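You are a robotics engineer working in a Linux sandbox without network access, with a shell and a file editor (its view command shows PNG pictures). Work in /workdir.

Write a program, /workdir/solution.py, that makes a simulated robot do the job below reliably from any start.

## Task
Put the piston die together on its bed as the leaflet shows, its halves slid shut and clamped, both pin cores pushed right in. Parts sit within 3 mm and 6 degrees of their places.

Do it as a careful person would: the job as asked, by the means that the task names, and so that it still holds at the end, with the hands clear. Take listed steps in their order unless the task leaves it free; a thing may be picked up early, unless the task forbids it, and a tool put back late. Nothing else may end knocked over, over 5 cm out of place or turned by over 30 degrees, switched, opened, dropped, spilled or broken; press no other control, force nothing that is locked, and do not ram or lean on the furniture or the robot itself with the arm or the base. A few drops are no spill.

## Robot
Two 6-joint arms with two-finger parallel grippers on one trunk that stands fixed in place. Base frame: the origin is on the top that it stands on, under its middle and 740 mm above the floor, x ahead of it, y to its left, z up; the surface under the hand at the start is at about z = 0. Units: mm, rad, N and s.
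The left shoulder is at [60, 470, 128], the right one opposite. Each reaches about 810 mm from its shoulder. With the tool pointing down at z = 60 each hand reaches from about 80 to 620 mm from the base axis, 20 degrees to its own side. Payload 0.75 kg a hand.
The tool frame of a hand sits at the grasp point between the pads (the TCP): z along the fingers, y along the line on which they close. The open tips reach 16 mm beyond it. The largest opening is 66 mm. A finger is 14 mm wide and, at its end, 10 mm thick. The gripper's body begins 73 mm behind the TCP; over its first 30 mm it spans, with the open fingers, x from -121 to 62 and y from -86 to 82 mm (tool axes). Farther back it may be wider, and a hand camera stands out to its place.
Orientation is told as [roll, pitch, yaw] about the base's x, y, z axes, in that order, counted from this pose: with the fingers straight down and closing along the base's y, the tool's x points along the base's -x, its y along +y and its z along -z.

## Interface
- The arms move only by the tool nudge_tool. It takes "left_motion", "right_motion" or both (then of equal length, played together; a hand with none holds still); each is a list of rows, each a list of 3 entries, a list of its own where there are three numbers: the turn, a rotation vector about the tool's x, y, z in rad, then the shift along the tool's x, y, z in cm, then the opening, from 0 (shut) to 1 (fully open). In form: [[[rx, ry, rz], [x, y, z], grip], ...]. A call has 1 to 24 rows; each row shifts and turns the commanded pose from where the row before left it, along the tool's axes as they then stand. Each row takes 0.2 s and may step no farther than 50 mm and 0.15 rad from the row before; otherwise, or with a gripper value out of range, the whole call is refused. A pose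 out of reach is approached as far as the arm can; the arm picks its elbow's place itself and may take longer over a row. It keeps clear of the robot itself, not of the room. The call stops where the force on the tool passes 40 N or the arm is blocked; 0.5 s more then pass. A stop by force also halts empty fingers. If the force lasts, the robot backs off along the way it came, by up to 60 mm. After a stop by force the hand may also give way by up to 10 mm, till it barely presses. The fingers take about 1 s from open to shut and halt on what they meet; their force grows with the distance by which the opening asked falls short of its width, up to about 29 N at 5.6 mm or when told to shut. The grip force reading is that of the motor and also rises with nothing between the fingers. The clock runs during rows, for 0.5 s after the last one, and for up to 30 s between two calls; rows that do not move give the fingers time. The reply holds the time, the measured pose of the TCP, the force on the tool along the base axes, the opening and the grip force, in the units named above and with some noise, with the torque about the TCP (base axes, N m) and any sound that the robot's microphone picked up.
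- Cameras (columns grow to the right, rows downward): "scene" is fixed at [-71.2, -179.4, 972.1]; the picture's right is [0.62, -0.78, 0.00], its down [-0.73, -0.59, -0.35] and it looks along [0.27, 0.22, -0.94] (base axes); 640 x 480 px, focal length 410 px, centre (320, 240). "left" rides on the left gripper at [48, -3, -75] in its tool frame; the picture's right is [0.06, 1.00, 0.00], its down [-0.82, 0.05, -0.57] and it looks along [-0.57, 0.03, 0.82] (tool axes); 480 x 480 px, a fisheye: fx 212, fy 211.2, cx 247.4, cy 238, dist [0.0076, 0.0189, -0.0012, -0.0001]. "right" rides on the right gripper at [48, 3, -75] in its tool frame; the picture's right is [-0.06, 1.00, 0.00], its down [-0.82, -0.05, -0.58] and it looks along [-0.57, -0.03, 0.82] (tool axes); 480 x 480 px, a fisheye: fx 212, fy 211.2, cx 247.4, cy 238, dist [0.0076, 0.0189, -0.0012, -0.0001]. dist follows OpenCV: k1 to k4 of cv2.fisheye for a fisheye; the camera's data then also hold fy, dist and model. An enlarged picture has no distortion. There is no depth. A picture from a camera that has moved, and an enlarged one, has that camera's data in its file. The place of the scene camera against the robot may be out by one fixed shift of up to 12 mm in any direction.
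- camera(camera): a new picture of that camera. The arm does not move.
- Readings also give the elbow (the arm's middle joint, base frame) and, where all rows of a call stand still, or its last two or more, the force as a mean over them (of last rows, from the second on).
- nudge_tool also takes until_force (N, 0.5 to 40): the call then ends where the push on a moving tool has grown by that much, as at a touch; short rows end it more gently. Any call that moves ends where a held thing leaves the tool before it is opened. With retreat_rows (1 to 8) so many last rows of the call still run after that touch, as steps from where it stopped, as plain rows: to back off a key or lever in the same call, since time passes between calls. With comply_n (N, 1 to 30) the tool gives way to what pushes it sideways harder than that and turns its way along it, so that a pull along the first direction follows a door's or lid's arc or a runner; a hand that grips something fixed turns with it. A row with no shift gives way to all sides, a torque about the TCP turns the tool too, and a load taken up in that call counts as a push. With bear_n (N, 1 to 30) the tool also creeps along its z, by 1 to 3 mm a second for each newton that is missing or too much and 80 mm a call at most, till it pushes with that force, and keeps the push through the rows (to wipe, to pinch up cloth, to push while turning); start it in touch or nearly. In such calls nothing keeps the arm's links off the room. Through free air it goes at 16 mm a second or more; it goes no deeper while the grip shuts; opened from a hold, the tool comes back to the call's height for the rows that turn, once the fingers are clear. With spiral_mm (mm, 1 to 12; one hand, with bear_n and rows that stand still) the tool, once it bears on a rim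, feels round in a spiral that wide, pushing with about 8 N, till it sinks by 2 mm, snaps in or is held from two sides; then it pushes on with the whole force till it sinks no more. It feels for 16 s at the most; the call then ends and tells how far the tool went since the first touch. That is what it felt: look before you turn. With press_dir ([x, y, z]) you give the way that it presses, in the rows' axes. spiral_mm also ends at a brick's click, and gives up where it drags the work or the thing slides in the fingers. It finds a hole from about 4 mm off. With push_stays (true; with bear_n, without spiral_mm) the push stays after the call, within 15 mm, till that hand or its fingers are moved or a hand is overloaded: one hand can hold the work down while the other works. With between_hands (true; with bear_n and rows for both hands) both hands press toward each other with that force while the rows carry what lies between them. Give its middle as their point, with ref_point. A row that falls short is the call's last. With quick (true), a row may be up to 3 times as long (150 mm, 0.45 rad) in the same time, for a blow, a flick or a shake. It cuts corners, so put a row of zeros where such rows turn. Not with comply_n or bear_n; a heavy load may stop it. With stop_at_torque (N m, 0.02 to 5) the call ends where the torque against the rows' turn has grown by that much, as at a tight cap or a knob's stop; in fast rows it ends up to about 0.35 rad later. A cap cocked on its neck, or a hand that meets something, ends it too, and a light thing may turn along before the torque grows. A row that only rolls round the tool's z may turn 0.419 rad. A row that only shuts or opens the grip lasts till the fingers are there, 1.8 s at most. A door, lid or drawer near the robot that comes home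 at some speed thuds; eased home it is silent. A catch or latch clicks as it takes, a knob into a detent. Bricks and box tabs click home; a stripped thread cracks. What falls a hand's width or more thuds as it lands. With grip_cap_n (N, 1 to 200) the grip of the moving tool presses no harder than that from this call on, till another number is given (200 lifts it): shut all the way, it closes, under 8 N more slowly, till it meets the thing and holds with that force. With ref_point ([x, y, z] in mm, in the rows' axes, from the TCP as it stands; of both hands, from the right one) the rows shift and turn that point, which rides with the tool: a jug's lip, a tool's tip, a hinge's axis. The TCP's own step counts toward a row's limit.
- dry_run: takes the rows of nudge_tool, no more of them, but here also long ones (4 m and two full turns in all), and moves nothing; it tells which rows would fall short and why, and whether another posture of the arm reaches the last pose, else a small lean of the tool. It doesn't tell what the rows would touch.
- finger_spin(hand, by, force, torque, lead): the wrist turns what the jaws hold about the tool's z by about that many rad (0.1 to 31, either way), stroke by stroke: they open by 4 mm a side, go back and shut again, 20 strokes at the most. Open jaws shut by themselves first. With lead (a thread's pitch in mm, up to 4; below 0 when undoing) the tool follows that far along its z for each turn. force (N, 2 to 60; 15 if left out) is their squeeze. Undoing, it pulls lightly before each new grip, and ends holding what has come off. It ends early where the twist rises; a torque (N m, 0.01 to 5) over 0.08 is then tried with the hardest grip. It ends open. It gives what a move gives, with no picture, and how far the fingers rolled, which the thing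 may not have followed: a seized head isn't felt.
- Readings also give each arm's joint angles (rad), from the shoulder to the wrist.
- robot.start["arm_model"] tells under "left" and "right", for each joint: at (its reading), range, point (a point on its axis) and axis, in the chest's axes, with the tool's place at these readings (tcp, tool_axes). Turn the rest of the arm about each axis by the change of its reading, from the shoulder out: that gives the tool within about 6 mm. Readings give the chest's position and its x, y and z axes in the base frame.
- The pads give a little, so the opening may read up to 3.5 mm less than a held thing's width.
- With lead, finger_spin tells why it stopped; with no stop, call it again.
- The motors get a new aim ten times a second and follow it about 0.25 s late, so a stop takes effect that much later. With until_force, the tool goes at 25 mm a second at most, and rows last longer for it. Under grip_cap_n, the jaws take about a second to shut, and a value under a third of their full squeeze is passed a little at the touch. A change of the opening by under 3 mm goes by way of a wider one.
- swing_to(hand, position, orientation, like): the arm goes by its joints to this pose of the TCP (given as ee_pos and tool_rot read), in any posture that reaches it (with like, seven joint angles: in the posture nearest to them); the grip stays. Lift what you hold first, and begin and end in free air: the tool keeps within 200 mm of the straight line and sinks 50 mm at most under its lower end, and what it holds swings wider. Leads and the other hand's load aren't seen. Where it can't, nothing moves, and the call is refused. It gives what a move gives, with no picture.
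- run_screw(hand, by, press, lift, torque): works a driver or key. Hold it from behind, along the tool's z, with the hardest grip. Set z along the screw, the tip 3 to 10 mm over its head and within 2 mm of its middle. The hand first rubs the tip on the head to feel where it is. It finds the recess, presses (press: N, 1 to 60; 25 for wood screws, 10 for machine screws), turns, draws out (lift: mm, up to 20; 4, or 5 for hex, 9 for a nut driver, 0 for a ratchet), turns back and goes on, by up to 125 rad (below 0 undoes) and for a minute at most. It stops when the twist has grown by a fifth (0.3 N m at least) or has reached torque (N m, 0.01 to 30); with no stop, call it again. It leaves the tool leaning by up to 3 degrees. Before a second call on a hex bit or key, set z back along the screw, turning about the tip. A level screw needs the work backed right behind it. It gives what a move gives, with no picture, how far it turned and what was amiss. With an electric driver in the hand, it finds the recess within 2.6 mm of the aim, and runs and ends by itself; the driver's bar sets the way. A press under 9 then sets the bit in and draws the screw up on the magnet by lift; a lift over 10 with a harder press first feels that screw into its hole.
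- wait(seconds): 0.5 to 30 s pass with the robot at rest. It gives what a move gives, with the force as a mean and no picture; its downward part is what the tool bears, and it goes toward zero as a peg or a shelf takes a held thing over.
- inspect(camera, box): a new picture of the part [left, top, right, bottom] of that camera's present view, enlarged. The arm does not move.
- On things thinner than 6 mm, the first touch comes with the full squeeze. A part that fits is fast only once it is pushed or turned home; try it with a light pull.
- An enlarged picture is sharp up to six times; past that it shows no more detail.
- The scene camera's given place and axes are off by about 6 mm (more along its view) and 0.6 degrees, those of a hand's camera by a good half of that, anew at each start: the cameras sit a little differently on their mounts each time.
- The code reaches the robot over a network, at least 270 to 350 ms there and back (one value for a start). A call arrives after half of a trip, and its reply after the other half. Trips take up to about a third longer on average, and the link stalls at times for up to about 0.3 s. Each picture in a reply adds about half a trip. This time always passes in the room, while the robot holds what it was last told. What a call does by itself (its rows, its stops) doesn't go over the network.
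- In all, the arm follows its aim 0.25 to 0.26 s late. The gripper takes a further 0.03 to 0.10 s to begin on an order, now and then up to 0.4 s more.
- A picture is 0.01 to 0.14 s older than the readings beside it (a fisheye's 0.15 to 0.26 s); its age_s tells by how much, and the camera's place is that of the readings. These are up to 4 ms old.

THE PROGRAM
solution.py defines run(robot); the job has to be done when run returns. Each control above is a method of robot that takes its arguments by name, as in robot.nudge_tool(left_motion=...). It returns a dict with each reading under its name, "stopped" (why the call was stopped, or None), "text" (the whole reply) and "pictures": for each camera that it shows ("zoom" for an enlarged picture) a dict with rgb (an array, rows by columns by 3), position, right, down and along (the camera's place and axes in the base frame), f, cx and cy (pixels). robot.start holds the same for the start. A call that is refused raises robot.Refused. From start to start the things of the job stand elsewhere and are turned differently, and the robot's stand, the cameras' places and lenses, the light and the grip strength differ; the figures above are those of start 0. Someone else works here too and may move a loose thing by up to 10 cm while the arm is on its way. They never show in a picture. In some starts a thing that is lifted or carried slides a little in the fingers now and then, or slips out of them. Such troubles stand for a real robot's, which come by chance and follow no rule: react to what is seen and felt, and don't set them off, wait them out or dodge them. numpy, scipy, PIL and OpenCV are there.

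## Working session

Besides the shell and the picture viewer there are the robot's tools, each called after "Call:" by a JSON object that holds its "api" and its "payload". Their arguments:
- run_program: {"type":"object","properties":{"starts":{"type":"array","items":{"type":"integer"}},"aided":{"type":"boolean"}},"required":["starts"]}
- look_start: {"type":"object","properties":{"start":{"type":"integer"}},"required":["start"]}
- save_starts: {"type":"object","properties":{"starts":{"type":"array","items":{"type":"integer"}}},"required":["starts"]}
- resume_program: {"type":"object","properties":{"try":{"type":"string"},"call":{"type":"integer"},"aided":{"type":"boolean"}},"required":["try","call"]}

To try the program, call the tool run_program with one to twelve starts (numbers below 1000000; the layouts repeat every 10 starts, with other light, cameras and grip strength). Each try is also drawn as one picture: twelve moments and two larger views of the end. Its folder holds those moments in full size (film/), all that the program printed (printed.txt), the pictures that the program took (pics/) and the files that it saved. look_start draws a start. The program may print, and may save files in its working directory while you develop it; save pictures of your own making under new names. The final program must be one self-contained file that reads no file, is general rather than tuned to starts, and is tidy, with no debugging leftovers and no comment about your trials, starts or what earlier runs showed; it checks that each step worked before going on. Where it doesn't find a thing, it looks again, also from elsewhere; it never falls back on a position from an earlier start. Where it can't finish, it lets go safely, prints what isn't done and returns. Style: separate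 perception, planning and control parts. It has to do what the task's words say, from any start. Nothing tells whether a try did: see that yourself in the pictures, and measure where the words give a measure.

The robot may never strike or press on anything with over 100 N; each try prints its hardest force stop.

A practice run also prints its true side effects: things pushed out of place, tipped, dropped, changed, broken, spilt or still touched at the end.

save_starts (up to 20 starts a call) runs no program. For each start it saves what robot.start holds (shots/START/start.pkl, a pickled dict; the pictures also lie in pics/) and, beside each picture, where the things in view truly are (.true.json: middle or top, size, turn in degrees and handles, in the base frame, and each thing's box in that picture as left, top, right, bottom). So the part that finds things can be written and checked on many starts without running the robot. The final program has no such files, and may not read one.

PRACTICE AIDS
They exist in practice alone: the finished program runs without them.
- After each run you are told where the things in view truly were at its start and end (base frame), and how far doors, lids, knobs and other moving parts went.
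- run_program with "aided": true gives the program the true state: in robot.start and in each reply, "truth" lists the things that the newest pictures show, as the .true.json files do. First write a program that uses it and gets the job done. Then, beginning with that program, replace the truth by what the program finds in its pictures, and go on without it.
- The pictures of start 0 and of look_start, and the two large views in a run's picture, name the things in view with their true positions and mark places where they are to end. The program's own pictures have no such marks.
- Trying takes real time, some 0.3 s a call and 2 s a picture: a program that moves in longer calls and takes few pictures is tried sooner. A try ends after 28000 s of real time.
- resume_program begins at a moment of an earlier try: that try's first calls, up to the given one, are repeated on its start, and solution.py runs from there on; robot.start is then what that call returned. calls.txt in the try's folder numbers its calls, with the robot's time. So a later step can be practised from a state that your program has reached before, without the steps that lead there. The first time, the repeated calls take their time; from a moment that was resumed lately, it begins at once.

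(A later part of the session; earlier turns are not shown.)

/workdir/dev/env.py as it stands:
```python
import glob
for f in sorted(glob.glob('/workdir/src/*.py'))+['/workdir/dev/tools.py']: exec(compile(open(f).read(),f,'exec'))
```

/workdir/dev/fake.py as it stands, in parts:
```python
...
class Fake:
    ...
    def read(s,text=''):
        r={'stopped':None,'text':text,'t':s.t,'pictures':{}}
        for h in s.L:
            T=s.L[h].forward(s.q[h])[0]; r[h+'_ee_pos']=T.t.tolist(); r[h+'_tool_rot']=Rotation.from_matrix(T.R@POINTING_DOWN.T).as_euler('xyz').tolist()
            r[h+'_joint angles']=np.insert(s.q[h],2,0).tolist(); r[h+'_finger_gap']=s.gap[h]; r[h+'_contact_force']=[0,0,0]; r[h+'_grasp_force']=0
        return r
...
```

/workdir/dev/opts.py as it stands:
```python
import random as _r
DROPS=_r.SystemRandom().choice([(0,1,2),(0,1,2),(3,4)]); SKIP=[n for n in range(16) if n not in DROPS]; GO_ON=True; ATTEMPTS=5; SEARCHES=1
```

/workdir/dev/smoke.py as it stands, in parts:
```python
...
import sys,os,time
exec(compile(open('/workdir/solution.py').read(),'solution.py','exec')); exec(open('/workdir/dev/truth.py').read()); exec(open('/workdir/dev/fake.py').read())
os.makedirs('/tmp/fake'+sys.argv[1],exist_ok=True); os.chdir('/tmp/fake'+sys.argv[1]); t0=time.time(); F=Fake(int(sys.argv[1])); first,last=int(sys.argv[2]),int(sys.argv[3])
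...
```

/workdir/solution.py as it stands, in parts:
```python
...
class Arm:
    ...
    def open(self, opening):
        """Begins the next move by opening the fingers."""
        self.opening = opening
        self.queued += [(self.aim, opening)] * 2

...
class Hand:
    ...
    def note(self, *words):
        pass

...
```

```bash
cd /workdir; cat src/45_plan.py
```

```text
# =============================================================================================
# Planning: grasps and routes
# =============================================================================================

ALL_ROUND = range(0, 360, 15)
ALONG_X, ALONG_Y = (90, 270), (0, 180)
LEANS, ANY_LEAN = (0, 10, -10, 20, -20, 32, -32, 41, -41, 49, -49), range(0, 360, 10)


def grips(point, width, spins, leans, axes=np.eye(3)):
    """(pose of the tool, width) for fingertips that close on a point of a part, at some turns
    about its z and some leans about the line of closing."""
    turns = [axes @ about_z(spin) @ POINTING_DOWN @ about_y(lean) for spin in spins for lean in leans]
    return [(Pose(point - R @ PAD, R), width) for R in turns]


def slanting_grips(point, width, leans):
    """Grips across a part's x with the fingers pointing toward its y, or away for leans below 0."""
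    return grips(point, width, [90], [-lean for lean in leans]) + grips(point, width, [270], leans)


def end_grips(name):
    mesh = KINDS[name].mesh
    return grips(mesh.centre, mesh.high[2] - mesh.low[2], ALONG_Y, ANY_LEAN, about_x(90))


def half_grips(side):
    return (grips((-6, side * 30.5, 42), 11.5, [0], LEANS[:5])
            + grips((-1, side * 30.5, 42), 11.5, [180], LEANS[:5]))


# The grips with which a part can be fitted.
GRIPS = {
    "side core": grips((0, 11.8, 21), 10.9, ALONG_Y, LEANS[:7]) + slanting_grips((0, 10.5, 18), 35.0, (41, 49)),
    "wedge core": grips((0, 0, 15), 38.2, ALONG_X, LEANS),
    "left half": half_grips(1),
    "right half": half_grips(-1),
    "clamp": grips((0, 0, 26.5), 15.8, ALONG_X, LEANS) + grips((0, 0, 24), 30.0, ALONG_Y, LEANS),
    "pin core": grips((0, 0, 12), 21.2, ALONG_Y, [90 + lean for lean in LEANS]),
    "dowel": grips((0, 0, 20.5), 9.9, ALL_ROUND, LEANS),
    "ring insert": grips((0, 0, 7), 51.8, ALL_ROUND, LEANS[:5]),
    "foam filter": grips((0, 0, 13.5), 24.0, ALL_ROUND, LEANS),
    "crown die": grips((0, 0, 16), 37.7, ALL_ROUND, LEANS[:7]),
    "pouring cup": grips((0, 0, 35), 41.5, ALL_ROUND, LEANS),
    "feeder sleeve": grips((0, 0, 23), 26.1, ALL_ROUND, LEANS),
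}

# More grips, with which a part that has fallen can be moved into the open or turned over.
SPARE_GRIPS = {
    "side core": end_grips("side core"),
    "wedge core": end_grips("wedge core") + grips((0, 0, 15), 38.2, ALONG_X, ANY_LEAN),
    "left half": slanting_grips((30.7, 6, 8.5), 18.5, (41, 49)),
    "right half": slanting_grips((30.7, -6, 8.5), 18.5, (-41, -49)),
    "clamp": grips((0, 0, 26.5), 15.8, ALONG_X, ANY_LEAN) + grips((0, 0, 24), 30.0, ALONG_Y, ANY_LEAN),
    "pin core": end_grips("pin core") + grips((0, 0, 12), 21.2, ALONG_Y, ANY_LEAN),
    "dowel": end_grips("dowel") + grips((0, 0, 15), 9.9, ALONG_Y, ANY_LEAN),
    "foam filter": grips((0, 0, 8.5), 24.0, ALONG_Y, ANY_LEAN),
    "pouring cup": grips((0, 0, 35), 41.5, ALL_ROUND[::3], ANY_LEAN),
    "feeder sleeve": grips((0, 0, 18), 26.1, ALONG_Y, ANY_LEAN),
}

# How far apart the fingertips stand to press on the rim of a hollow part.
RIMS = {"ring insert": 46, "crown die": 31, "pouring cup": 38, "feeder sleeve": 20}

# The squeeze for parts that may not bear the full one (N).
GENTLY = {"foam filter": 20}

HULLS = [Mesh(finger_faces(-6.0, FINGERTIPS[2])), KNUCKLE]
# The fingers' rail, the bracket and the camera on either side of it, and the wrist.
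BODY_HULLS = [Mesh(prism(rectangle(*sides), back, front, BLACK)) for *sides, back, front in (
    (-38, 32, -86, 86, -103, -71), (-121, -38, -28, 28, -142, -93), (32, 63, -15, 15, -96, -68),
    (-50, 50, -50, 50, -260, -103))]


def robot_points():
    """Points on the trunk's pole and on the arms' bases, in the base frame."""
    pole = [at_height(circle(radius, -0.17 * max(z - 40, 0)), z)
            for z in range(0, 420, 8) for radius in [52 if z < 40 else 36 if z < 100 else 22]]
    bases = [at_height(circle(radius, 60, y, 72), z) for y in (-470, 470)
             for z in range(0, 200, 8) for radius in ((105, 95, 85, 75) if z < 24 else (62,))]
    return np.concatenate(pole + bases)


ROBOT_POINTS = robot_points()


class Obstacles:
    """Points on all that the gripper must keep clear of."""

    def __init__(self, bench, base, *but):
        self.low = np.vstack([np.zeros(3)] + [thing.pose(thing.kind.points) for thing in bench.known(*but)])
        self.card = bench.leaflet(KINDS["leaflet"].points) if bench.leaflet else np.zeros((0, 3))
        self.robot, self.nearby, self.bed = base(ROBOT_POINTS), {}, bench.bed.pose

    def _near(self, tool):
        """The things' points round the fingers, and a thinner cloud of those under the gripper's body."""
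        key = tuple(np.round(tool.t[:2] / 20))
        if key not in self.nearby:
            away = np.linalg.norm(self.low[:, :2] - 20 * np.array(key), axis=1)
            self.nearby[key] = np.r_[self.low[away < 65], self.low[(away >= 65) & (away < 240)][::7]]
        return self.nearby[key]

    @staticmethod
    def _distance(points, tool, opening, least):
        local = tool.inverse(points)
        beside = np.c_[local[:, 0], np.abs(local[:, 1]) - opening / 2, local[:, 2]]
        for hulls, cloud in ((HULLS, beside), (BODY_HULLS, local)):
            for hull in hulls:
                near = cloud[((cloud > hull.low - abs(least)) & (cloud < hull.high + abs(least))).all(1)]
                if len(near):
                    least = min(least, (near @ hull.normals.T - hull.offsets).max(1).min())
        return least

    def room(self, tool, opening):
        """How far the gripper is from the things and the table, and, less a margin, from the rest."""
        lowest = min(tool(hull.points + [0, side * opening / 2, 0])[:, 2].min()
                     for hull in HULLS[:1] + BODY_HULLS for side in (-1, 1))
        return min(self._distance(self._near(tool), tool, opening, 10), 3 * lowest, self.headroom(tool, opening))

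    def headroom(self, tool, opening):
        """Room from the tall things; the robot has the last word on how near it may come to itself."""
        card, robot = (self._distance(points[np.abs(points[:, :2] - tool.t[:2]).max(1) < 260], tool, opening, 30)
                       for points in (self.card, self.robot))
        return (min(card, max(robot, robot / 10)) - 4) / 2

    def height_near(self, *places):
        """The height of the tallest thing near the line through the places."""
        tops = [HALF_HEIGHT]
        for start, end in zip(places, places[1:]):
            along = np.clip((self.low[:, :2] - start[:2]) @ unit(end[:2] - start[:2]),
                            0, np.linalg.norm(end[:2] - start[:2]))
            off = self.low[:, :2] - start[:2] - along[:, None] * unit(end[:2] - start[:2])
            tops.append(self.low[np.linalg.norm(off, axis=1) < 100, 2].max(initial=0))
        return max(tops)

    def leave_free(self, points):
        """Whether a thing with these points can be put down from above."""
        low, high = points.min(0), points.max(0)
        near = self.low[((self.low > low + [-8, -8, 2]) & (self.low < high + [8, 8, 100])).all(1)]
        return not len(near) or cdist(near[:, :2], points[:, :2]).min() > 8

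    def free_spots(self, radius):
        """Spots on the bed and on the table to put a thing down on, the roomiest and nearest first."""
        points, ranked, chosen = np.r_[self.low, self.card, self.robot][::3], [], []
        for spot in [self.bed([-13, y, BED_TOP]) for y in (-62, 62)] + [
                np.array([x, y, 0.0]) for x in range(60, 400, 25) for y in range(-400, 401, 25)]:
            room = np.linalg.norm((points[points[:, 2] > spot[2] + 2] - spot)[:, :2], axis=1).min()
            if room > radius + 8:
                ranked.append((min(room, 80) + 3 * spot[2] - np.linalg.norm(spot - self.bed.t) / 8, spot))
        for _, spot in sorted(ranked, key=lambda one: -one[0]):
            if all(np.linalg.norm(spot - other) > 45 for other in chosen):
                chosen.append(spot)
        return chosen


def line(start, end, step=35.0):
    """Poses along a straight move, one for each row."""
    change = end.minus(start)
    count = math.ceil(max(np.linalg.norm(change[:3]) / step, np.linalg.norm(change[3:]) / 0.12,
                          1e-6))
    return [start.toward(end, k / count) for k in range(1, count + 1)]


def posture_for(calibration, pose):
    """The joint angles for a pose with the elbow up and the forearm unrolled."""
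    linkage = calibration.linkage
    reach = (pose.t - 200 * pose.R[:, 2] - linkage.points[1])[:2]
    home = (linkage.points[4] - linkage.points[1])[:2]
    waist = linkage.home[0] + linkage.axes[0, 2] * math.radians(wrap(math.degrees(
        math.atan2(reach[1], reach[0]) - math.atan2(home[1], home[0]))))
    guess = np.array([waist, 0.0, 1.6, 0.0, 1.5, 0.0])
    tool, jacobian = linkage.forward(guess)
    twist = tool.R.T @ pose.R
    guess[5] = math.radians(Pose(R=twist).yaw) * np.sign(jacobian[3:, 5] @ tool.R[:, 2])
    angles = calibration.angles_for(pose, guess)
    angles[5] = wrap(angles[5], 2 * math.pi)
    return angles


def strain(calibration, pose):
    """How near a pose takes the arm to the ends of its joints: 0 if far, infinite if beyond."""
    angles = posture_for(calibration, pose)
    margins = np.min([angles - calibration.linkage.range[:, 0], calibration.linkage.range[:, 1] - angles], 0)
    margins[2] = min(margins[2], 0.6 * angles[2] - 0.1)
    missed = np.linalg.norm(calibration.tool(angles).t - pose.t) > 1
    return math.inf if missed or margins.min() < 0.08 else 12 * np.maximum(0.35 - margins, 0).sum()


def sweep(calibration, start, end):
    """Poses along the straight line from start to end, turning each joint the way that it can."""
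    first, last = posture_for(calibration, start), posture_for(calibration, end)
    change = end.minus(start)
    count = 1 + math.ceil(max(np.linalg.norm(change[:3]) / 38, np.linalg.norm(change[3:]) / 0.125,
                              abs(last[5] - first[5]) / 0.14))
    shares = np.r_[(np.arange(count) + 0.5) / count, 1]
    turns = [calibration.tool(first + share * (last - first)).R for share in shares[:-1]] + [end.R]
    return [Pose(start.t + share * change[:3], R) for share, R in zip(shares, turns)]


def routes(calibration, obstacles, start, end, hanging):
    """Ways from start to end: up, over the things and round the tall obstacles, and down.
    Those with room to spare come first."""
    middle = np.array([220.0, np.clip((start.t[1] + end.t[1]) / 2, -220, 220), 0.0])
    out = np.array([220.0, np.clip(start.t[1], -260, 260), 0.0])
    back = np.array([220.0, np.clip(end.t[1], -260, 260), 0.0])
    cramped = []
    for stops in ([], [Pose(middle, start.R)], [Pose(middle, end.R)], [Pose(out, start.R), Pose(back, end.R)],
                  [Pose(middle, start.R), Pose(middle, end.R)]):
        corners = [start] + stops + [end]
        height = obstacles.height_near(*(corner.t for corner in corners)) + hanging + 25
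        corners = [corner.shifted(UP * max(0.0, height - corner.t[2])) for corner in corners]
        over = [pose for here, there in zip(corners, corners[1:]) for pose in sweep(calibration, here, there)]
        room = min(obstacles.headroom(pose, FULL_GAP) for pose in over)
        poses = line(start, corners[0], 25) + over + line(corners[-1], end, 20)
        if room > min(8, *(obstacles.headroom(corners[k], FULL_GAP) - 1 for k in (0, -1))):
            yield poses
        else:
            cramped.append((room, poses))
    yield from (poses for _, poses in sorted(cramped, key=lambda one: -one[0]))


def vantages(calibration, obstacles, point, height, side):
    """Poses of the tool from which its camera looks down on a point of the table."""
    for share in (0.0, 0.4):
        x, y = point[:2] + share * ([220, 150 * side] - point[:2])
        poses = [Pose([x, y, height], about_z(side * yaw) @ POINTING_DOWN) for yaw in (-20, -80, 40, -140)]
        yield from [pose for pose in poses
                    if strain(calibration, pose) < 3 and obstacles.headroom(pose, FULL_GAP) > 4][:2]


class Grasp:
    """A way to move a part: the pose that it is taken to have, the tool's pose on it, the openings in
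    which the fingers come and go, and the turn about its z that the part is to end with."""

    def __init__(self, source, pose, width):
        self.source, self.pose, self.width, self.release = source, pose, width, min(width + 7, FULL_GAP)
        self.cost = self.opening = self.spin = None


def readings_of(kind, pose):
    """The poses that a thing may be taken to have. A round one that lies is rolled so that its y
    is level, and may be taken by either end if they are alike."""
    if kind.repeats or not 45 < pose.tilt < 135:
        return [pose]
    across = unit(np.cross(UP, pose.R[:, 2]))
    pose = Pose(pose.t, np.c_[np.cross(across, pose.R[:, 2]), across, pose.R[:, 2]])
    return [pose] + [pose @ Pose(2 * kind.mesh.centre, ON_ITS_HEAD)] * (kind.name in REVERSIBLE)


def leaning(tool):
    return 180 - tool.tilt


class GraspPlanner:
    """Finds ways for one hand to take a thing through some places at its seat. A way costs more
    for each lean, strained joint and narrow gap, and more than EASY if the gripper would touch."""

    STEEPEST, EASY = 52, 30

    def __init__(self, calibration, obstacles, thing, places):
        self.calibration, self.obstacles, self.thing, self.places = calibration, obstacles, thing, places
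        self.costs = {}

    def _cost(self, tool, opening, rises=(0, 10, 25)):
        if leaning(tool) > self.STEEPEST:
            return math.inf
        key = (*np.round(tool.t, 1), *np.round(tool.R, 2).flat, opening)
        if key not in self.costs:
            cost = leaning(tool) / 8 + max(strain(self.calibration, tool.shifted(UP * rise)) for rise in (0, 65))
            if math.isfinite(cost):
                room = min(self.obstacles.room(tool.shifted(UP * rise), opening) for rise in rises)
                cost += 16 / (min(room, 10) + 1) if room > 0.3 else self.EASY - 8 * room
            self.costs[key] = cost
        return self.costs[key]

    def _holds(self, pose, spare=False):
        """The grasps from above on the thing at this pose, with the fingertips kept off its floor."""
        kind, grasps = self.thing.kind, []
        floor = pose(kind.mesh.points)[:, 2].min()
        known = GRIPS[kind.name] + SPARE_GRIPS.get(kind.name, []) * spare
        for source, (grip, width) in itertools.product(readings_of(kind, pose), known):
            tool = source @ grip
            if leaning(tool) < self.STEEPEST and abs(tool.R[2, 1]) < (0.6 if kind.repeats else 0.2):
                lack = np.clip(floor + 1.8 - tool(HULLS[0].points)[:, 2].min(), 0, 4)
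                grasps.append(Grasp(source, source.inverse @ tool.shifted(UP * lack), width))
        return grasps

    def _rated(self, grasp, limit, seated=True):
        """The grasp, with its cost at the seat and then that of taking hold."""
        tool, repeats, grasp.cost = grasp.source @ grasp.pose, self.thing.kind.repeats, 0.0
        if seated:
            grasp.cost, grasp.spin = min(
                (max(self._cost(place @ placed(yaw=spin) @ grasp.pose, grasp.release) for place in self.places), spin)
                for spin in (range(0, 360, 360 // repeats) if repeats else ALL_ROUND))
        if grasp.cost < limit:
            cost, grasp.opening = min((self._cost(tool, opening, (0, 8, 20, 40)) + extra, opening) for opening, extra
                                      in ((min(grasp.width + 14, FULL_GAP), 0), (grasp.release, 2)))
            grasp.cost += cost + 10 * sum(np.linalg.norm(tool.minus(tried) / np.repeat([40, 0.4], 3)) < 1
                                          for tried in self.thing.tried)
        return grasp

    def grasps(self, pose, limit):
        """Yields the grasps from a pose to the seat, the best first; those that lean more are rated
        only if need be."""
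        ranks, rated = {}, []
        for grasp in self._holds(pose):
            ranks.setdefault(round(leaning(grasp.source @ grasp.pose) / 10), []).append(grasp)
        for rank in sorted(ranks):
            rated = sorted(rated + [self._rated(grasp, limit) for grasp in ranks[rank]], key=lambda one: one.cost)
            while rated and rated[0].cost < min(12 + 3 * rank, limit):
                yield rated.pop(0)
        yield from (grasp for grasp in rated if grasp.cost < limit)

    def detours(self, planners, limit):
        """Yields (grasp, pose) to lay the thing down where one of the planners can take it on to its seat.
        Beyond the easy ways, a pose from which none can will do too, the more upright the better."""
        thing, kind, fallbacks = self.thing, self.thing.kind, []
        grasps = [self._rated(grasp, limit, False) for grasp in self._holds(thing.pose, True)]
        grasps = sorted((grasp for grasp in grasps if grasp.cost < limit), key=lambda one: one.cost)
        spots = [spot for spot in self.obstacles.free_spots(min(kind.mesh.radius, 40))
                 if np.linalg.norm(spot - thing.centre) > 45]
        ways_up = [(rest, rest) for rest in kind.rests] + ROLLS.get(kind.name, [])
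        for spot, way_up, yaw in itertools.product(spots[:10], ways_up, range(0, 360, 30)):
            pose, at_rest = (kind.resting(about_z(yaw) @ R, spot) for R in way_up)
            usable = [grasp for grasp in grasps if leaning(pose @ grasp.pose) < self.STEEPEST][:5]
            if not usable or not self.obstacles.leave_free(pose(kind.points[::5])):
                continue
            grasp = next((grasp for grasp in usable if self._cost(pose @ grasp.pose, grasp.release) < 16), None)
            if grasp and any(any(planner.grasps(at_rest, self.EASY - 4)) for planner in planners):
                yield grasp, pose
            elif grasp and limit > self.EASY:
                fallbacks.append((grasp, pose))
        yield from sorted(fallbacks, key=lambda way: way[0].cost + way[1].tilt / 5)
```

```bash
cd /workdir; cat src/60_skills.py
```

```text
# =============================================================================================
# Control: picking parts up and fitting them
# =============================================================================================

class Trouble(Exception):
    """A step went wrong in a way that calls for a new start of it."""


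class Seat:
    """Where a part belongs. It goes in along `way`, and meets its mouth `entry` mm before the end.
    The fingers take it to `short` mm before the end, and may leave it if it sticks within `enough`;
    a half is then slid from `slide` mm away."""

    def __init__(self, label, name, frame, pose, entry, enough, play=0.8, way=(0, 0, -1), short=0.0,
                 slide=(0, 0, 0)):
        self.label, self.name, self.frame, self.local = label, name, frame, pose
        self.entry, self.enough, self.play, self.short = entry, enough, play, short
        self.local_way, self.local_slide = np.array(way, float), np.array(slide, float)
        self.level, self.unguided = way[2] == 0, name == "clamp"
        self.mouths = [entry] + [15.0] * (entry > 30)
        mesh = KINDS[name].mesh
        self.tip = np.r_[mesh.centre[:2] * (KINDS[name].repeats == 1), mesh.low[2]]

    def spun(self, degrees):
        """The same seat, for the part turned about its z."""
        seat = copy.copy(self)
        seat.local = self.local @ placed(yaw=degrees)
        return seat

    @property
    def pose(self):
        return self.frame() @ self.local

    @property
    def way(self):
        return self.frame().R @ self.local_way

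    @property
    def slide(self):
        return self.frame().R @ self.local_slide

    @property
    def way_out(self):
        return unit(self.slide) if self.slide.any() else -self.way

    def before(self, distance):
        """The part's pose so far before the end of its way in."""
        return self.pose.shifted(self.slide - distance * self.way)

    def miss(self, pose):
        """How far a part at this pose stands out, how far it lies beside its way, and by how many
        degrees it is turned."""
        kind, relative, away = KINDS[self.name], self.pose.inverse @ pose, self.pose.t - pose.t
        spun = wrap(relative.yaw, 360 / kind.repeats) if kind.repeats else 0.0
        return away @ self.way, np.linalg.norm(np.cross(away, self.way)), math.hypot(relative.tilt, spun)

    def holds(self, pose):
        """Whether a part at this pose is at least on its way in."""
        proud, beside, turned_by = self.miss(pose)
        return beside < 3 and abs(proud) < self.entry + 2 and turned_by < 12


class Hand:
    """An arm with its camera, and what they can do together."""

    def __init__(self, robot, bench, side):
        self.bench, self.arm = bench, Arm(robot, side)
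        self.eye, self.calibration = Eye(robot, bench, self.arm), self.arm.calibration
        self.sign, self.parked = 1 if side == "left" else -1, False
        self.grasp, self.taken_at, self.leaving = None, None, []

    def obstacles(self, *but):
        return Obstacles(self.bench, self.calibration.base, *but)

    def routes(self, start, end):
        arm = self.arm
        load = arm.hold(arm.held.kind.mesh.points) if arm.held else np.zeros((1, 3))
        hanging = max(FINGERTIPS[2], -(load @ start.R[2]).min())
        return routes(self.calibration, self.obstacles(), start, end, hanging)

    def route(self, start, end):
        return next(self.routes(start, end))

    def follow(self, poses, **options):
        """Moves through the poses; tells whether nothing stopped the arm."""
        arm, self.parked = self.arm, False
        through = arm.follow(poses, **options)
        if arm.held and ("left the tool" in (arm.stopped or "") or arm.gap < self.grasp.width / 2):
            thing, arm.held = arm.held, None
            thing.lose(arm.pose(arm.hold(thing.kind.mesh.centre)), fallen=True)
            raise Trouble(f"the {thing.name} slipped out of the fingers")
        return through

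    def go(self, pose, step, **options):
        return self.follow(line(self.arm.pose, pose, step), **options)

    def travel(self, pose, opening=None):
        """Goes to a pose clear of everything; by another way, if the arm can't take the first."""
        arm, leaving, self.leaving = self.arm, self.leaving, []
        poses = leaving + self.route(leaving[-1] if leaving else arm.pose, pose)
        for _ in range(3):
            if self.follow(poses + [pose], opening=opening):
                return
            poses = next(filter(arm.can_follow, self.routes(arm.pose, pose)), None)
            if poses is None:
                break
        raise Trouble("the arm was stopped on its way")

    def over(self, x, y, z, yaw):
        """A pose of the tool pointing down, given for the left hand and mirrored for the right."""
        return self.calibration.base @ Pose([x, self.sign * y, z], about_z(self.sign * yaw) @ POINTING_DOWN)

    def park(self):
        if not self.parked:
            self.travel(self.over(260, 400, 220, 0), FULL_GAP)
        self.parked = True

    def rise(self):
        """Lifts the fingers straight up from among the things."""
        pose, self.leaving = self.arm.pose, []
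        self.arm.relax()
        self.follow([pose.shifted(UP * rise) for rise in (3, 8, 15, 23, 32)])

    def note(self, *words):
        pass

    # Picking up

    def approach(self, thing, grasp):
        """Brings the open fingers round a thing, looking at it again on the way."""
        def above(rise):
            return (thing.pose @ grasp.pose).shifted(UP * rise)

        def sighted(focus=None):
            thing.sighted = False
            if not self.eye.look(focus) and focus is not None:
                self.eye.look()
            return thing.sighted and not thing.doubted

        tips = above(0)(FINGERTIPS)[2]
        top = thing.pose(thing.kind.mesh.points)[:, 2].max() - tips
        high = max(top + 32, 62 - tips)
        self.travel(above(high), grasp.opening)
        there = sighted() or not thing.doubted and self.go(above(high), 8) and sighted()
        there = there and self.go(above(top + 5), 8, fine=(PAD, UP)) and sighted(above(0)(PAD))
        if not (there and self.close_in(above(0))):
            thing.doubted = True
            raise Trouble(f"something keeps the fingers from the {thing.name}" if there else
                          f"the {thing.name} isn't where it was")

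    def close_in(self, goal):
        """Lowers the open fingers to a pose, and anew if they come to rest off it."""
        miss = -UP
        for step in (4, 3, 3, 3):
            if miss[2] > 0:
                self.go(goal.shifted(UP * 7), 4)
            if not self.go(goal, step, fine=(PAD, UP)):
                return False
            miss = goal(PAD) - self.arm.pose(PAD)
            self.note("at grasp", goal.inverse(self.arm.pose(PAD)) - PAD)
            if np.linalg.norm(miss[:2]) < 1.6 and abs(miss[2]) < 1.5:
                break
        return np.abs(miss).max() < 3

    def pick(self, thing, grasp):
        arm, self.grasp = self.arm, grasp
        self.approach(thing, grasp)
        arm.shut(GENTLY.get(thing.name, 200))
        if not grasp.width - 4.5 < arm.gap < grasp.width + 2.5:
            thing.doubted = True
            self.let_go()
            raise Trouble(f"the fingers missed the {thing.name}")
        thing.lift()
        self.taken_at, arm.held, arm.gripped = arm.pose, thing, arm.pose.inverse @ thing.former
        arm.gripped = arm.hold = arm.gripped.shifted([0, -arm.gripped(grasp.pose(PAD))[1], 0])
        self.eye.see_gripped(self.look_at_hand())
        arm.relax()
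        self.leaving = [arm.pose.shifted(thing.way_out * out) for out in (2, 5, 10, 16, 24, 34)]

    def let_go(self, pushing=False):
        """Opens the fingers and lifts them clear; if so told, they keep half of their push till then."""
        self.arm.relax(0.5 if pushing else 1.0)
        self.arm.open(self.grasp.release)
        self.arm.held = None
        self.rise()

    # Putting in

    def look_at_hand(self):
        arm = self.arm
        foot = arm.hold([0, 0, arm.held.kind.mesh.low[2]])
        return self.eye.look(arm.pose((foot + FINGERTIPS) / 2)) or self.eye.last

    def watch(self):
        """The held part's pose on the bench, from a new picture."""
        self.eye.see_held(self.look_at_hand())
        return self.arm.pose @ self.arm.hold

    def offset(self, seat):
        """How far the held part's tip still has to go, and how far it lies beside its way."""
        miss = seat.before(0)(seat.tip) - self.arm.pose(self.arm.hold(seat.tip))
        return miss @ seat.way, seat.way * (miss @ seat.way) - miss

    def advance(self, seat, distance, aside=(0, 0, 0), step=3.0, touching=False):
        """Moves the held part to so far before the end of its way. An aim beyond the end is drawn toward
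        the shoulder, since the arm stretches out as it presses down."""
        hold, goal = self.arm.hold, seat.before(distance).shifted(aside)
        stretch = 0.2 * seat.way[2] * min(distance, 0) * unit((goal.t - self.arm.linkage.points[0]) * [1, 1, 0])
        return self.go(goal.shifted(-stretch) @ hold.inverse, step, touching=touching,
                       fine=(hold(seat.tip), seat.way))

    def centre(self, seat):
        """Lowers a part that nothing guides along x in small steps, till it is right over its place."""
        for distance in (7.0, 5.5, 4.0, 3.0, 2.0):
            self.advance(seat, distance)
            self.note("centre", *self.offset(seat))
            if abs(self.offset(seat)[1][0]) < 0.8 and distance < 6:
                break

    def line_up(self, seat, aside):
        """Brings the held part to just before the seat's mouth."""
        for gap in (6.5, 4.5, 3.0, 2.0, 1.5, 1.0):
            if not self.advance(seat, seat.entry + gap, aside, 5):
                raise Trouble(f"the {seat.name} met something on its way")
            turned_by = seat.miss(self.watch())[2]
            left, beside = self.offset(seat)
            self.note("line", left - seat.entry, beside - aside, turned_by)
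            if left < seat.entry + 9 and np.linalg.norm(beside - aside) < seat.play and turned_by < 1.8:
                break

    def feed(self, seat, aside):
        """Feeds the part in, by strides short enough to press only lightly on what stops it.
        Tells whether it has got far enough."""
        left, stalls, end = self.offset(seat)[0], 0, seat.short - 4
        while stalls < 3:
            mouth = max((mouth for mouth in seat.mouths if mouth < left + 2), default=None)
            aim = max(end if mouth is None else min(mouth, left) - 4, left - 10) - 2 * stalls
            if seat.unguided and 8 < left < seat.entry - 2.5 and not stalls:
                self.centre(seat)
                aim = end
            through = self.advance(seat, aim, aside, touching=True)
            before, (left, beside) = left, self.offset(seat)
            self.note("feed", left, beside, self.arm.force)
            if left < seat.short + 1.2 and (seat.short or aim <= end + 1):
                break
            stalls = stalls + 1 if before - left < 1.2 else 0
            astray = left > seat.entry - 2 and np.linalg.norm(beside - aside) > seat.play + 0.8
            if not through or astray or stalls and -self.arm.force @ seat.way > 10 + 5 * seat.level:
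                break
        if left > seat.short + 1.2:
            self.watch()
            self.note("fed", *self.offset(seat))
        return self.offset(seat)[0] < seat.enough

    def slide_home(self, seat):
        self.arm.relax()
        for beyond in (3, 6, 10):
            self.go(seat.pose.shifted(-beyond * seat.way_out) @ self.arm.hold.inverse, 4, touching=True)
            gap = (self.watch().t - seat.pose.t) @ seat.way_out
            self.note("slid", gap, self.arm.force)
            if gap < 0.9:
                return
        raise Trouble(f"the {seat.name} doesn't slide shut")

    def insert(self, seat):
        """Carries the held part to a seat, puts it in and lets go of it."""
        hover = seat.before(seat.entry + 18).shifted(UP * 14 * (1 + seat.way[2]))
        self.travel(hover @ self.arm.hold.inverse)
        self.eye.look()
        self.watch()
        across = unit(np.cross(seat.way, seat.frame().R[:, 0]))
        for tries, angle in enumerate((None, None, None, 90, 270, 0, 180)):
            aside = np.zeros(3) if angle is None else 1.2 * turn(seat.way * math.radians(angle)) @ across
            self.line_up(seat, aside)
            if self.feed(seat, aside):
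                if seat.slide.any():
                    self.slide_home(seat)
                return self.let_go(seat.level)
            self.advance(seat, seat.entry + 12, step=4, touching=True)
            if tries and self.arm.slid and not self.arm.held.socketed:
                break
            self.watch()
        raise Trouble(f"the {seat.name} doesn't go in")

    def press(self, seat, proud):
        """Pushes a part that stands so far out of its seat home with the fingertips."""
        arm, way, corner = self.arm, seat.way, FINGERTIPS
        R = pointed(arm.pose.R, -UP, 1 - 10 / max(leaning(arm.pose), 10))
        if seat.level:
            R = pointed(R, unit(0.5 * way - UP))
            corner = np.array([1 + 8 * np.sign(way @ R[:, 0]), 0, 17])
        top = seat.pose(np.r_[seat.tip[:2], KINDS[seat.name].mesh.high[2]])

        def at(back, rise=0.0):
            return Pose(top - back * way + rise * UP - R @ corner, R)

        ready, above = at(proud + 6), at(proud + 6, 18)
        arm.open(RIMS.get(seat.name, 5))
        self.follow(line(arm.pose, above, 12) + line(above, ready, 6), fine=(corner, way))
        self.eye.look(top)
        for beyond in (2, 5) if seat.level else (3, 7):
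            self.go(at(-beyond), 3, touching=True, fine=(corner, way))
            self.note("pressed", (top - arm.pose(corner)), arm.force)
            if (top - arm.pose(corner)) @ way < 1.0:
                break
        self.follow([at(0), at(4), at(6, 4), at(6, 12)], touching=True)
        self.follow([at(6, 22)], opening=max(arm.opening, 30))

    def set_down(self):
        """Lowers the held part onto the spot that it was taken from, and lets go of it."""
        thing, points = self.arm.held, self.arm.held.kind.mesh.points
        sagged = thing.former(points)[:, 2].min() - (self.taken_at @ self.arm.hold)(points)[:, 2].min()
        down = self.taken_at.shifted(UP * max(sagged, 0))
        self.travel(down.shifted(thing.way_out * 30))
        self.go(down, 4, touching=True, fine=(PAD, UP))
        self.let_go()

    def put_back(self):
        """Gets rid of what the hand holds, where it was taken from."""
        thing = self.arm.held
        try:
            if thing.socketed:
                self.insert(Seat("its socket", thing.name, Pose, thing.former, 10 + 5 * (thing.name != "dowel"), 6))
            else:
                self.set_down()
            thing.put(thing.former, FOUND, thing.drift)
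        except Trouble:
            if self.arm.held:
                self.go(self.arm.pose.shifted(-12 * UP), 4, touching=True)
                thing.lose(self.arm.pose.t, fallen=True)
                self.let_go()
```

```bash
cd /workdir; cat src/70_job.py; cat dev/log.py dev/trace.py
```

```text
# =============================================================================================
# The job
# =============================================================================================

# Where a hand goes to look over its side of the table: x, y, z, turn, and the fingers' opening.
OUTLOOKS = [(215, 150, 215, -20, 66), (320, 270, 200, -20, 35), (110, 190, 190, -80, 15)]
SPARE_OUTLOOKS = [(250, 60, 250, 0, 66), (180, 100, 250, -45, 66), (290, 130, 240, -70, 66)]
# Points of the table's left side to look down on when something is missing.
NOOKS = [(60, 80), (40, 280), (200, 330), (350, 300), (340, 90), (200, 180)]
RACKS = {"left": ["core rack", "pin rack"], "right": ["dowel rack", "pin rack"]}
LOOSE = ["left half", "right half", "crown die", "clamp", "clamp", "pouring cup", "foam filter",
         "feeder sleeve", "ring insert"]
ATTEMPTS, SEARCHES = 8, 3


class Job:
    def __init__(self, robot):
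        self.bench, self.occupants, self.mishaps = Bench(), {}, (Trouble, robot.Refused)
        self.hands = [Hand(robot, self.bench, side) for side in ("right", "left")]
        bed, die = self.bed_frame, self.die_frame
        self.seats = [
            Seat("right side core", "side core", bed, placed(0, 0, DISC_TOP, 180), 15, 6, play=1.0),
            Seat("left side core", "side core", bed, placed(0, 0, DISC_TOP), 15, 6, play=1.0),
            Seat("wedge core", "wedge core", bed, placed(0, 0, DISC_TOP), 46, 7, play=1.0),
            Seat("left half", "left half", bed, placed(0, 0, BED_TOP), 8, 2.5, play=1.1, slide=(0, 32, 0)),
            Seat("right half", "right half", bed, placed(0, 0, BED_TOP), 8, 2.5, play=1.1, slide=(0, -32, 0)),
            Seat("far clamp", "clamp", die, placed(51, 0, 28), 18, 7, play=1.4),
            Seat("near clamp", "clamp", die, placed(-77, 0, 28), 18, 7, play=1.4),
            Seat("left pin core", "pin core", die, Pose([0, 44, 20.3], LYING), 26, 6, way=(0, -1, 0)),
            Seat("right pin core", "pin core", die, Pose([0, -44, 20.3], LYING.T), 26, 6, way=(0, 1, 0)),
            Seat("ring insert", "ring insert", die, placed(0, 0, 38), 10, 8.5, short=6),
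            Seat("left dowel", "dowel", die, placed(29, 26, 38), 10, 4.5),
            Seat("right dowel", "dowel", die, placed(29, -26, 38), 10, 4.5),
            Seat("foam filter", "foam filter", die, placed(-50, 0, 39), 9, 5.5),
            Seat("crown die", "crown die", die, placed(0, 0, 48), 18, 4),
            Seat("pouring cup", "pouring cup", die, placed(-50, 0, 48), 7, 3.5),
            Seat("feeder sleeve", "feeder sleeve", self.crown_frame, placed(0, 0, 10), 14, 7),
        ]

    def named(self, name):
        return [thing for thing in self.bench.things if thing.name == name]

    def bed_frame(self):
        return self.bench.bed.pose

    def die_frame(self):
        left, right = self.named("left half")[0].pose, self.named("right half")[0].pose
        middle = left.toward(right, 0.5)
        return placed(*middle.t[:2], BED_TOP, middle.yaw)

    def crown_frame(self):
        return self.named("crown die")[0].pose

    def use(self, hand):
        for other in self.hands:
            if other is not hand:
                other.park()
        return hand

    def nearest_hands(self, y):
        return sorted(self.hands, key=lambda hand: -hand.sign * y)

    def survey(self):
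        """Looks over the table with each hand, and finds the bed, the racks and the loose parts."""
        bench, views = self.bench, []
        for hand in self.hands:
            racks, own = [bench.add(name) for name in RACKS[hand.arm.hand]], []
            for number, (*place, opening) in enumerate(OUTLOOKS + SPARE_OUTLOOKS):
                if number >= len(OUTLOOKS) and len(own) > 1:
                    break
                self.use(hand).travel(hand.over(*place), opening)
                view = hand.eye.look()
                hand.eye.measure_fingers(hand.eye.last.picture)
                own += [view] if view else []
                for rack in racks:
                    if rack.pose is None:
                        bench.find(rack, own)
            if not own:
                raise Trouble("the bed isn't to be seen")
            views += own
        bench.leaflet = find_leaflet(views, bench.scenery())
        for name in LOOSE:
            bench.find(bench.add(name), views)

    def overlook(self, point, count, height=170):
        """Takes a hand to places above a point, one after another."""
        hand = self.use(self.nearest_hands(point[1] - self.bench.bed.pose.t[1] / 2)[0])
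        reachable = (pose for pose in vantages(hand.calibration, hand.obstacles(), point, height, hand.sign)
                     if hand.arm.can_follow(hand.route(hand.arm.pose, pose)))
        for pose in itertools.islice(reachable, count):
            hand.travel(pose, FULL_GAP)
            yield hand

    def look_closer(self, thing, places):
        """Makes sure, from right above it, of a fallen part and of the way up that it lies."""
        pose, centre, thing.doubted = thing.pose, thing.centre, True
        for hand in self.overlook(centre, 2, max(centre[2] + 70, 120)):
            hand.eye.look()
            if self.bench.find_again(thing, [hand.eye.look(centre) or hand.eye.last], places + [pose]):
                return True
        thing.lift()
        return False

    def seek(self, thing, seat):
        """Looks for a thing round its last place, and then all over the table."""
        if thing.pose is not None:
            thing.lose(thing.centre)
        points = [np.array([x, side * y, 0.0]) for side in (1, -1) for x, y in NOOKS]
        places, hands = [thing.former] if thing.former else [], []
        if thing.lost_at is not None:
            points.sort(key=lambda point: np.linalg.norm(point - thing.lost_at))
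            hands = self.overlook(thing.lost_at, 3)
            if np.linalg.norm((thing.lost_at - seat.pose.t)[:2]) < 65:
                places += [seat.pose.shifted(seat.way_out * out) for out in (0, 6, 13, 22, 32)]
        for hand in itertools.chain(hands, *(self.overlook(point, 1) for point in points)):
            views = [hand.eye.look() or hand.eye.last]
            found = self.bench.find_again(thing, views, places) if thing.loose else self.bench.find(thing, views)
            if found:
                self.hands[0].note("glimpsed", thing.name, thing.pose.t, thing.pose.tilt, thing.pose.yaw)
            if found and (not thing.fallen or self.look_closer(thing, places)):
                self.hands[0].note("found", thing.name, thing.pose.t, thing.pose.tilt, thing.pose.yaw)
                if thing.lost_at is not None and np.linalg.norm(thing.centre - thing.lost_at) > 10:
                    thing.tried = []
                return
        thing.vain_searches += 1

    def part_for(self, seat):
        """The part that is to go into a seat. Such parts, or their rack, are sought if they are missing."""
        for thing in self.bench.missing():
            names = [thing.name] + [name for name, _ in SEATS.get(thing.name, [])]
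            if seat.name in names and thing.vain_searches < SEARCHES:
                self.seek(thing, seat)
        things = [thing for thing in self.named(seat.name) if not thing.fitted and thing not in self.bench.missing()]
        if not things:
            raise Trouble(f"the {seat.name} isn't to be seen")
        return min(things, key=lambda thing: (not thing.fallen, np.linalg.norm(thing.centre - seat.before(100).t)))

    def moves(self, thing, seat):
        """Yields (hand, grasp, goal) to move a part to its seat or to a spot on its way: easy ones first."""
        short = seat.enough - 2.5 if thing.pose.tilt > 45 and not seat.level else seat.short
        places = [seat.before(short), seat.pose.shifted(-short * seat.way), seat.before(seat.entry + 12)]
        planners = {hand: GraspPlanner(hand.calibration, hand.obstacles(thing), thing, places)
                    for hand in self.nearest_hands(thing.centre[1] - seat.pose.t[1] / 2)}
        for limit in (GraspPlanner.EASY, 44):
            for hand, planner in planners.items():
                for grasp in itertools.islice(planner.grasps(thing.pose, limit), 10):
                    yield hand, grasp, seat.spun(grasp.spin)
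            for hand, planner in planners.items():
                for grasp, pose in itertools.islice(planner.detours(planners.values(), limit), 6):
                    yield hand, grasp, Seat(None, thing.name, Pose, pose, 2, 3, play=2.0)

    def choose(self, thing, seat):
        """The first of the moves that the arm can make."""
        for hand, grasp, goal in self.moves(thing, seat):
            start, end = grasp.source @ grasp.pose, goal.before(goal.short) @ grasp.pose
            if self.use(hand).arm.can_follow(hand.route(hand.arm.pose, start) + hand.route(start, end)):
                thing.pose = grasp.source
                thing.tried.append(start)
                return hand, grasp, goal
        thing.doubted = True
        raise Trouble(f"no grasp reaches the {seat.name}")

    def fit(self, seat):
        for _ in range(4):
            thing = self.part_for(seat)
            if thing.fallen and seat.holds(thing.pose):
                return self.review(thing, seat)
            hand, grasp, goal = self.choose(thing, seat)
            hand.note("grasp", hand.arm.hand, grasp.cost, grasp.width, leaning(thing.pose @ grasp.pose), leaning(goal.pose @ grasp.pose), goal.label or (goal.pose.t[0], goal.pose.t[1], goal.pose.t[2], goal.pose.tilt))
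            hand.pick(thing, grasp)
            hand.insert(goal)
            if goal.label:
                return self.confirm(hand, thing, goal)
            thing.former, thing.tried = goal.pose, []
            thing.lose(goal.pose(thing.kind.mesh.centre), fallen=True)
        raise Trouble(f"the {seat.name} can't be brought into the right grasp")

    def review(self, thing, seat):
        """Takes a hand to a part that is in its seat, and confirms it from there."""
        centre = seat.pose(thing.kind.mesh.centre)
        hand = self.use(self.nearest_hands(centre[1] - self.bench.bed.pose.t[1] / 2)[0])
        if seat.level:
            hand.travel(Pose(seat.pose([0, 0, 12]) + 52 * UP, about_z(-90 * hand.sign) @ POINTING_DOWN), FULL_GAP)
        else:
            next(self.overlook(centre, 1, centre[2] + 70), None)
        hand.eye.look()
        self.confirm(hand, thing, seat)

    def confirm(self, hand, thing, seat):
        """Checks that a part sits in its seat once it is let go of, and presses it in if it stands out."""
        proud, thing.fallen = seat.short, False
        for _ in range(3):
            if proud:
                hand.press(seat, proud + 1)
            pose = hand.eye.measure(thing, [seat.pose.shifted(seat.way_out * out) for out in (0, 4, 8, 13)])
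            if pose is None:
                thing.lose(seat.pose.t, fallen=True)
                raise Trouble(f"the {thing.name} isn't in its place")
            thing.put(pose, SEATED, SEATED)
            if seat.slide.any() and abs(pose.t[2] - BED_TOP) < 2.5 and pose.tilt < 3:
                thing.put(placed(*pose.t[:2], BED_TOP, pose.yaw), SLIDING, SLIDING)
            thing.way_out = -seat.way
            pressed, (proud, beside, turned_by) = bool(proud), seat.miss(thing.pose)
            hand.note("done", seat.frame().R.T @ (pose.t - seat.pose.t), turned_by)
            if beside < 2.3 and turned_by < 5 and proud < (1.3 if seat.level and not pressed else 2.4):
                thing.fitted, self.occupants[seat.label] = True, thing
                return
            if proud < max(0.75 * beside, 1.0):
                break
        raise Trouble(f"the {thing.name} isn't right home")

    def attempt(self, label, step, *arguments):
        """Carries out a step; if it goes wrong, says so and frees the hands. Tells whether it worked."""
        try:
            step(*arguments)
            return True
        except self.mishaps as mishap:
            print(f"{label}: {mishap}")
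        for hand in self.hands:
            with contextlib.suppress(*self.mishaps):
                if hand.arm.held:
                    hand.put_back()
                elif hand.arm.pose.t[2] < 130:
                    hand.rise()
        return False

    def complete(self, seat):
        return any(self.attempt(seat.label, self.fit, seat) for _ in range(ATTEMPTS))

    def settle(self, seat):
        """Looks at a pin core once more, as the later work may have shaken it, and pushes it right in."""
        return any(self.attempt(seat.label, self.review, self.occupants[seat.label], seat) for _ in range(3))

    def carry_out(self):
        """Does the job in the leaflet's order. Gives the seats that are left undone."""
        undone = list(self.seats)
        if self.attempt("looking round", self.survey):
            while undone and self.complete(undone[0]):
                undone.pop(0)
        undone = undone or [seat for seat in self.seats[::-1] if seat.level and not self.settle(seat)]
        for hand in self.hands:
            self.attempt("parking", hand.park)
        return undone


def run(robot):
    undone = Job(robot).carry_out()
    print("Not done: " + ", ".join(seat.label for seat in undone) if undone else "The die is put together.")


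import pickle as _pickle
class Log:
    def __init__(s,robot): s.robot=robot; s.items=[('start',{},robot.start)]; s.start=robot.start; s.Refused=robot.Refused; s.tag=''; s.wall={}
    def __getattr__(s,name):
        def f(**k):
            import time; t=time.time(); r=getattr(s.robot,name)(**k); s.wall[name]=round(s.wall.get(name,0)+time.time()-t,1); r['tag']=s.tag; s.items.append((name,k,r))
            x=r.get('text','')
            if name!='dry_run' and (r.get('stopped') or 'out of reach' in x or 'would meet' in x or r.get('sound')): print(f'  [{len(s.items)-1}] !!',r.get('stopped'),r.get('sound'),' | '.join(l for l in x.split('\n') if ':' not in l[:24] or 'reach' in l or 'meet' in l)[:300])
            return r
        return f
    def now(s): return [r['t'] for _,_,r in s.items if 't' in r][-1]
    def save(s):
        pics={}; items=[]
        for i,(n,k,r) in enumerate(s.items):
            r=dict(r)
            if r.get('pictures'):
                pics[i]={c:cv2.imencode('.png',p['rgb'])[1] for c,p in r['pictures'].items()}; r['pictures']={c:{**p,'rgb':None} for c,p in r['pictures'].items()}
            items.append((n,k,r))
        _pickle.dump(items,open('log.pkl','wb')); keys=list(pics)
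        for j in range(0,len(keys),60): _pickle.dump({i:pics[i] for i in keys[j:j+60]},open(f'logpics{j//60}.pkl','wb'))
np.set_printoptions(precision=2,suppress=True,linewidth=170)


# ---- development tail: trace, checkpoints, overlays
import os as _os, time as _time, traceback as _tb
np.set_printoptions(precision=2,suppress=True,linewidth=170)
RESUME=None; STOP=99; OVERLAYS=False; SKIP=(); GO_ON=False; DROPS=()
if _os.path.exists('/workdir/dev/opts.py'): exec(open('/workdir/dev/opts.py').read())
_G=globals(); _L=None
def _calls(): return _L.base+len(_L.items)-1
def _note(self,*w): print(f'  [{_calls()}]',*[f'{x:.2f}' if isinstance(x,float) else np.array(x) if isinstance(x,tuple) else x for x in w],flush=True)
Hand.note=_note
def _overlay(ps,im):
    hit=((ps.trust>0.1)&(np.abs(ps.misses())<1.5)).any(1) if len(ps) else []
    for u,h in zip(ps.pixels(),hit):
        x,y=np.rint(u).astype(int); im[max(y,0):y+1+(not h),max(x,0):x+1]=(0,255,0) if h else (255,0,255)
_S={}
def _m(p): return (p.t,p.R)
def _dump(eye,view):
    a=eye.arm; tool=view.camera.pose@eye.calibration.camera_in_tool.inverse
    _S[_calls()]=dict(i=len(_L.items)-1,hand=a.hand,cam=_m(view.camera.pose),tool=_m(tool),gap=a.gap,things=[(eye.bench.things.index(t),t.name,_m(t.pose),t.fitted) for t in eye.bench.known()],held=a.held and (a.held.name,_m(tool@a.hold)))
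    if not OVERLAYS: return
    im=(255*(view.picture.rgb/255.)**.7).astype(np.uint8); a=eye.arm; cam=Placement(view.camera.pose); tool=cam.pose@eye.calibration.camera_in_tool.inverse
    b=[Body(t.kind.mesh,Placement(t.pose)) for t in eye.bench.known()]+gripper_bodies(Placement(tool),Pose(),a.gap,True)
    if a.held: b.append(Body(a.held.kind.mesh,Placement(tool@a.hold)))
    if eye.bench.known(): _overlay(fit([(view.picture,cam,b)],(3,),5)[0],im)
    cv2.putText(im,str(_calls()),(4,16),0,.5,(255,255,0),1); cv2.imwrite(f'ov_{_calls():04d}.png',im[...,::-1])
_look=Eye.look; _see=Eye.see_held
def _look2(self,focus=None):
    v=_look(self,focus)
    if v is None: print(f'  [{_calls()}] look failed')
    _dump(self,self.last)
    return v
def _see2(self,view,*a):
    old=self.arm.hold; anchor=self.arm.gripped; _see(self,view,*a); ok=self.arm.hold is not old; d=(self.arm.hold@Pose(old.inverse(PAD))).minus(Pose(PAD,old.R))
    if not ok or np.linalg.norm(d[:3])>.5 or np.linalg.norm(d[3:])>.02: print(f'  [{_calls()}] held',ok,'slip' if anchor is not self.arm.gripped else '',d[:3],np.degrees(d[3:]),self.arm.gap)
    _dump(self,view); return ok
Eye.look=_look2; Eye.see_held=_see2
_judge=judge
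def judge(*a,**k):
    r=_judge(*a,**k)
    if len(a)>4: print('    judge',np.array(r))
    return r
import sys as _sys, random as _random
_rng=_random.SystemRandom(); _out=_sys.stdout; _drops={}; _sum=[]
_travel=Hand.travel
def _travel2(self,pose,opening=None):
    arm=self.arm
    if arm.held and self.leaving and _drops.get(_L.tag):
        _drops[_L.tag]-=1; poses=self.leaving+self.route(self.leaving[-1],pose); self.leaving=[]; k=_rng.randint(5,max(5,len(poses)-5))
        arm.follow(poses[:k]); print(f'  [{_calls()}] DROP',arm.held.name,arm.pose(arm.hold(arm.held.kind.mesh.centre))); arm.follow(poses[k:k+2],opening=FULL_GAP if self.grasp.width>40 else self.grasp.width+20); arm.shut(200); self.follow([arm.pose])
    return _travel(self,pose,opening)
Hand.travel=_travel2
_complete=Job.complete
def _complete2(self,seat):
    n=self.seats.index(seat); t=_L.now()
    if n in SKIP: return True
    print(f'== {n} {seat.label} at call {_calls()} t={t:.0f} wall={_time.time()-_w0:.0f} cpu={_time.process_time():.0f}',flush=True); _L.tag=seat.label; d=n in DROPS; _drops[seat.label]=int(d)
    ok=_complete(self,seat)
    if d or not ok or _L.now()-t>110: _sum.append(f"{n}{'d'*d}:{'ok' if ok else 'FAIL'}{_L.now()-t:.0f}")
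    if not ok and GO_ON and n!=13:
        for t in [t for t in self.named(seat.name) if not t.fitted and t.fallen][:1]:
            t.fitted=True; t.name='stray'
            if t.pose is None: self.bench.things.remove(t)
        return True
    return ok
Job.complete=_complete2
_settle=Job.settle
def _settle2(self,seat):
    if seat.label not in self.occupants: return True
    print(f'== 16 last {seat.label} at call {_calls()} t={_L.now():.0f}',flush=True); return _settle(self,seat)
Job.settle=_settle2
_run=run
def run(robot):
    global _L,_w0
    _L=robot=Log(robot); robot.base=0; _w0=_time.time(); _sys.stdout=open('trace.txt','w'); print('drops',DROPS)
    try: _run(robot)
    except Exception: _tb.print_exc(file=_sys.stdout); _sum.append(_tb.format_exc()[-300:])
    finally:
        print('end',_L.now(),_time.time()-_w0,_L.wall,flush=True); _sys.stdout=_out; print(*_sum); robot.save(); _pickle.dump(_S,open('states.pkl','wb'))
```

```bash
cd /workdir; ls src; cat src/0* 2>/dev/null; cat > final.py <<'P'
"""Builds the tidy solution.py from src/ (drops the development notes)."""
import glob, re
s = "\n\n\n".join(open(f).read().strip("\n") for f in sorted(glob.glob("/workdir/src/*.py"))) + "\n"
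s = s.replace("    def note(self, *words):\n        pass\n\n", "")
s = re.sub(r"(?m)^ *if [^\n]*:\n *(?:self\.hands\[0\]|hand|self)\.note\([^\n]*\n(?= {0,12}if )", "", s)
s = re.sub(r"(?m)^ *(?:self\.hands\[0\]|hand|self)\.note\([^\n]*\n", "", s)
assert ".note(" not in s
compile(s, "solution.py", "exec")
open("/workdir/solution.py", "w").write(s)
print(len(s.splitlines()), "lines; longest", max(map(len, s.splitlines())))
P
python final.py; head -20 solution.py; python -m pyflakes solution.py 2>&1 | head; awk 'length>115' solution.py | wc -l; grep -n "found = self.bench.find_again" -A6 solution.py; grep -n "def feed" -A24 solution.py
```

```text
10_geometry.py
20_models.py
25_kin.py
30_vision.py
35_find.py
40_eye.py
45_plan.py
50_control.py
60_skills.py
70_job.py
2428 lines; longest 118
import contextlib
import copy
import itertools
import math

import cv2
import numpy as np
from scipy.spatial.distance import cdist
from scipy.spatial.transform import Rotation


# =============================================================================================
# Geometry
# =============================================================================================

def turn(vector):
    return Rotation.from_rotvec(vector).as_matrix()


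def turn_vector(matrix):
python3.13: No module named pyflakes
5
2302:            found = self.bench.find_again(thing, views, places) if thing.loose else self.bench.find(thing, views)
2303-            if found and (not thing.fallen or self.look_closer(thing, places)):
2304-                if thing.lost_at is not None and np.linalg.norm(thing.centre - thing.lost_at) > 10:
2305-                    thing.tried = []
2306-                return
2307-        thing.vain_searches += 1
2308-
2087:    def feed(self, seat, aside):
2088-        """Feeds the part in, by strides short enough to press only lightly on what stops it.
2089-        Tells whether it has got far enough."""
2090-        left, stalls, end = self.offset(seat)[0], 0, seat.short - 4
2091-        while stalls < 3:
2092-            mouth = max((mouth for mouth in seat.mouths if mouth < left + 2), default=None)
2093-            aim = max(end if mouth is None else min(mouth, left) - 4, left - 10) - 2 * stalls
2094-            if seat.unguided and 8 < left < seat.entry - 2.5 and not stalls:
2095-                self.centre(seat)
2096-                aim = end
2097-            through = self.advance(seat, aim, aside, touching=True)
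2098-            before, (left, beside) = left, self.offset(seat)
2099-            if left < seat.short + 1.2 and (seat.short or aim <= end + 1):
2100-                break
2101-            stalls = stalls + 1 if before - left < 1.2 else 0
2102-            astray = left > seat.entry - 2 and np.linalg.norm(beside - aside) > seat.play + 0.8
2103-            if not through or astray or stalls and -self.arm.force @ seat.way > 10 + 5 * seat.level:
2104-                break
2105-        if left > seat.short + 1.2:
2106-            self.watch()
2107-        return self.offset(seat)[0] < seat.enough
2108-
2109-    def slide_home(self, seat):
2110-        self.arm.relax()
2111-        for beyond in (3, 6, 10):
```

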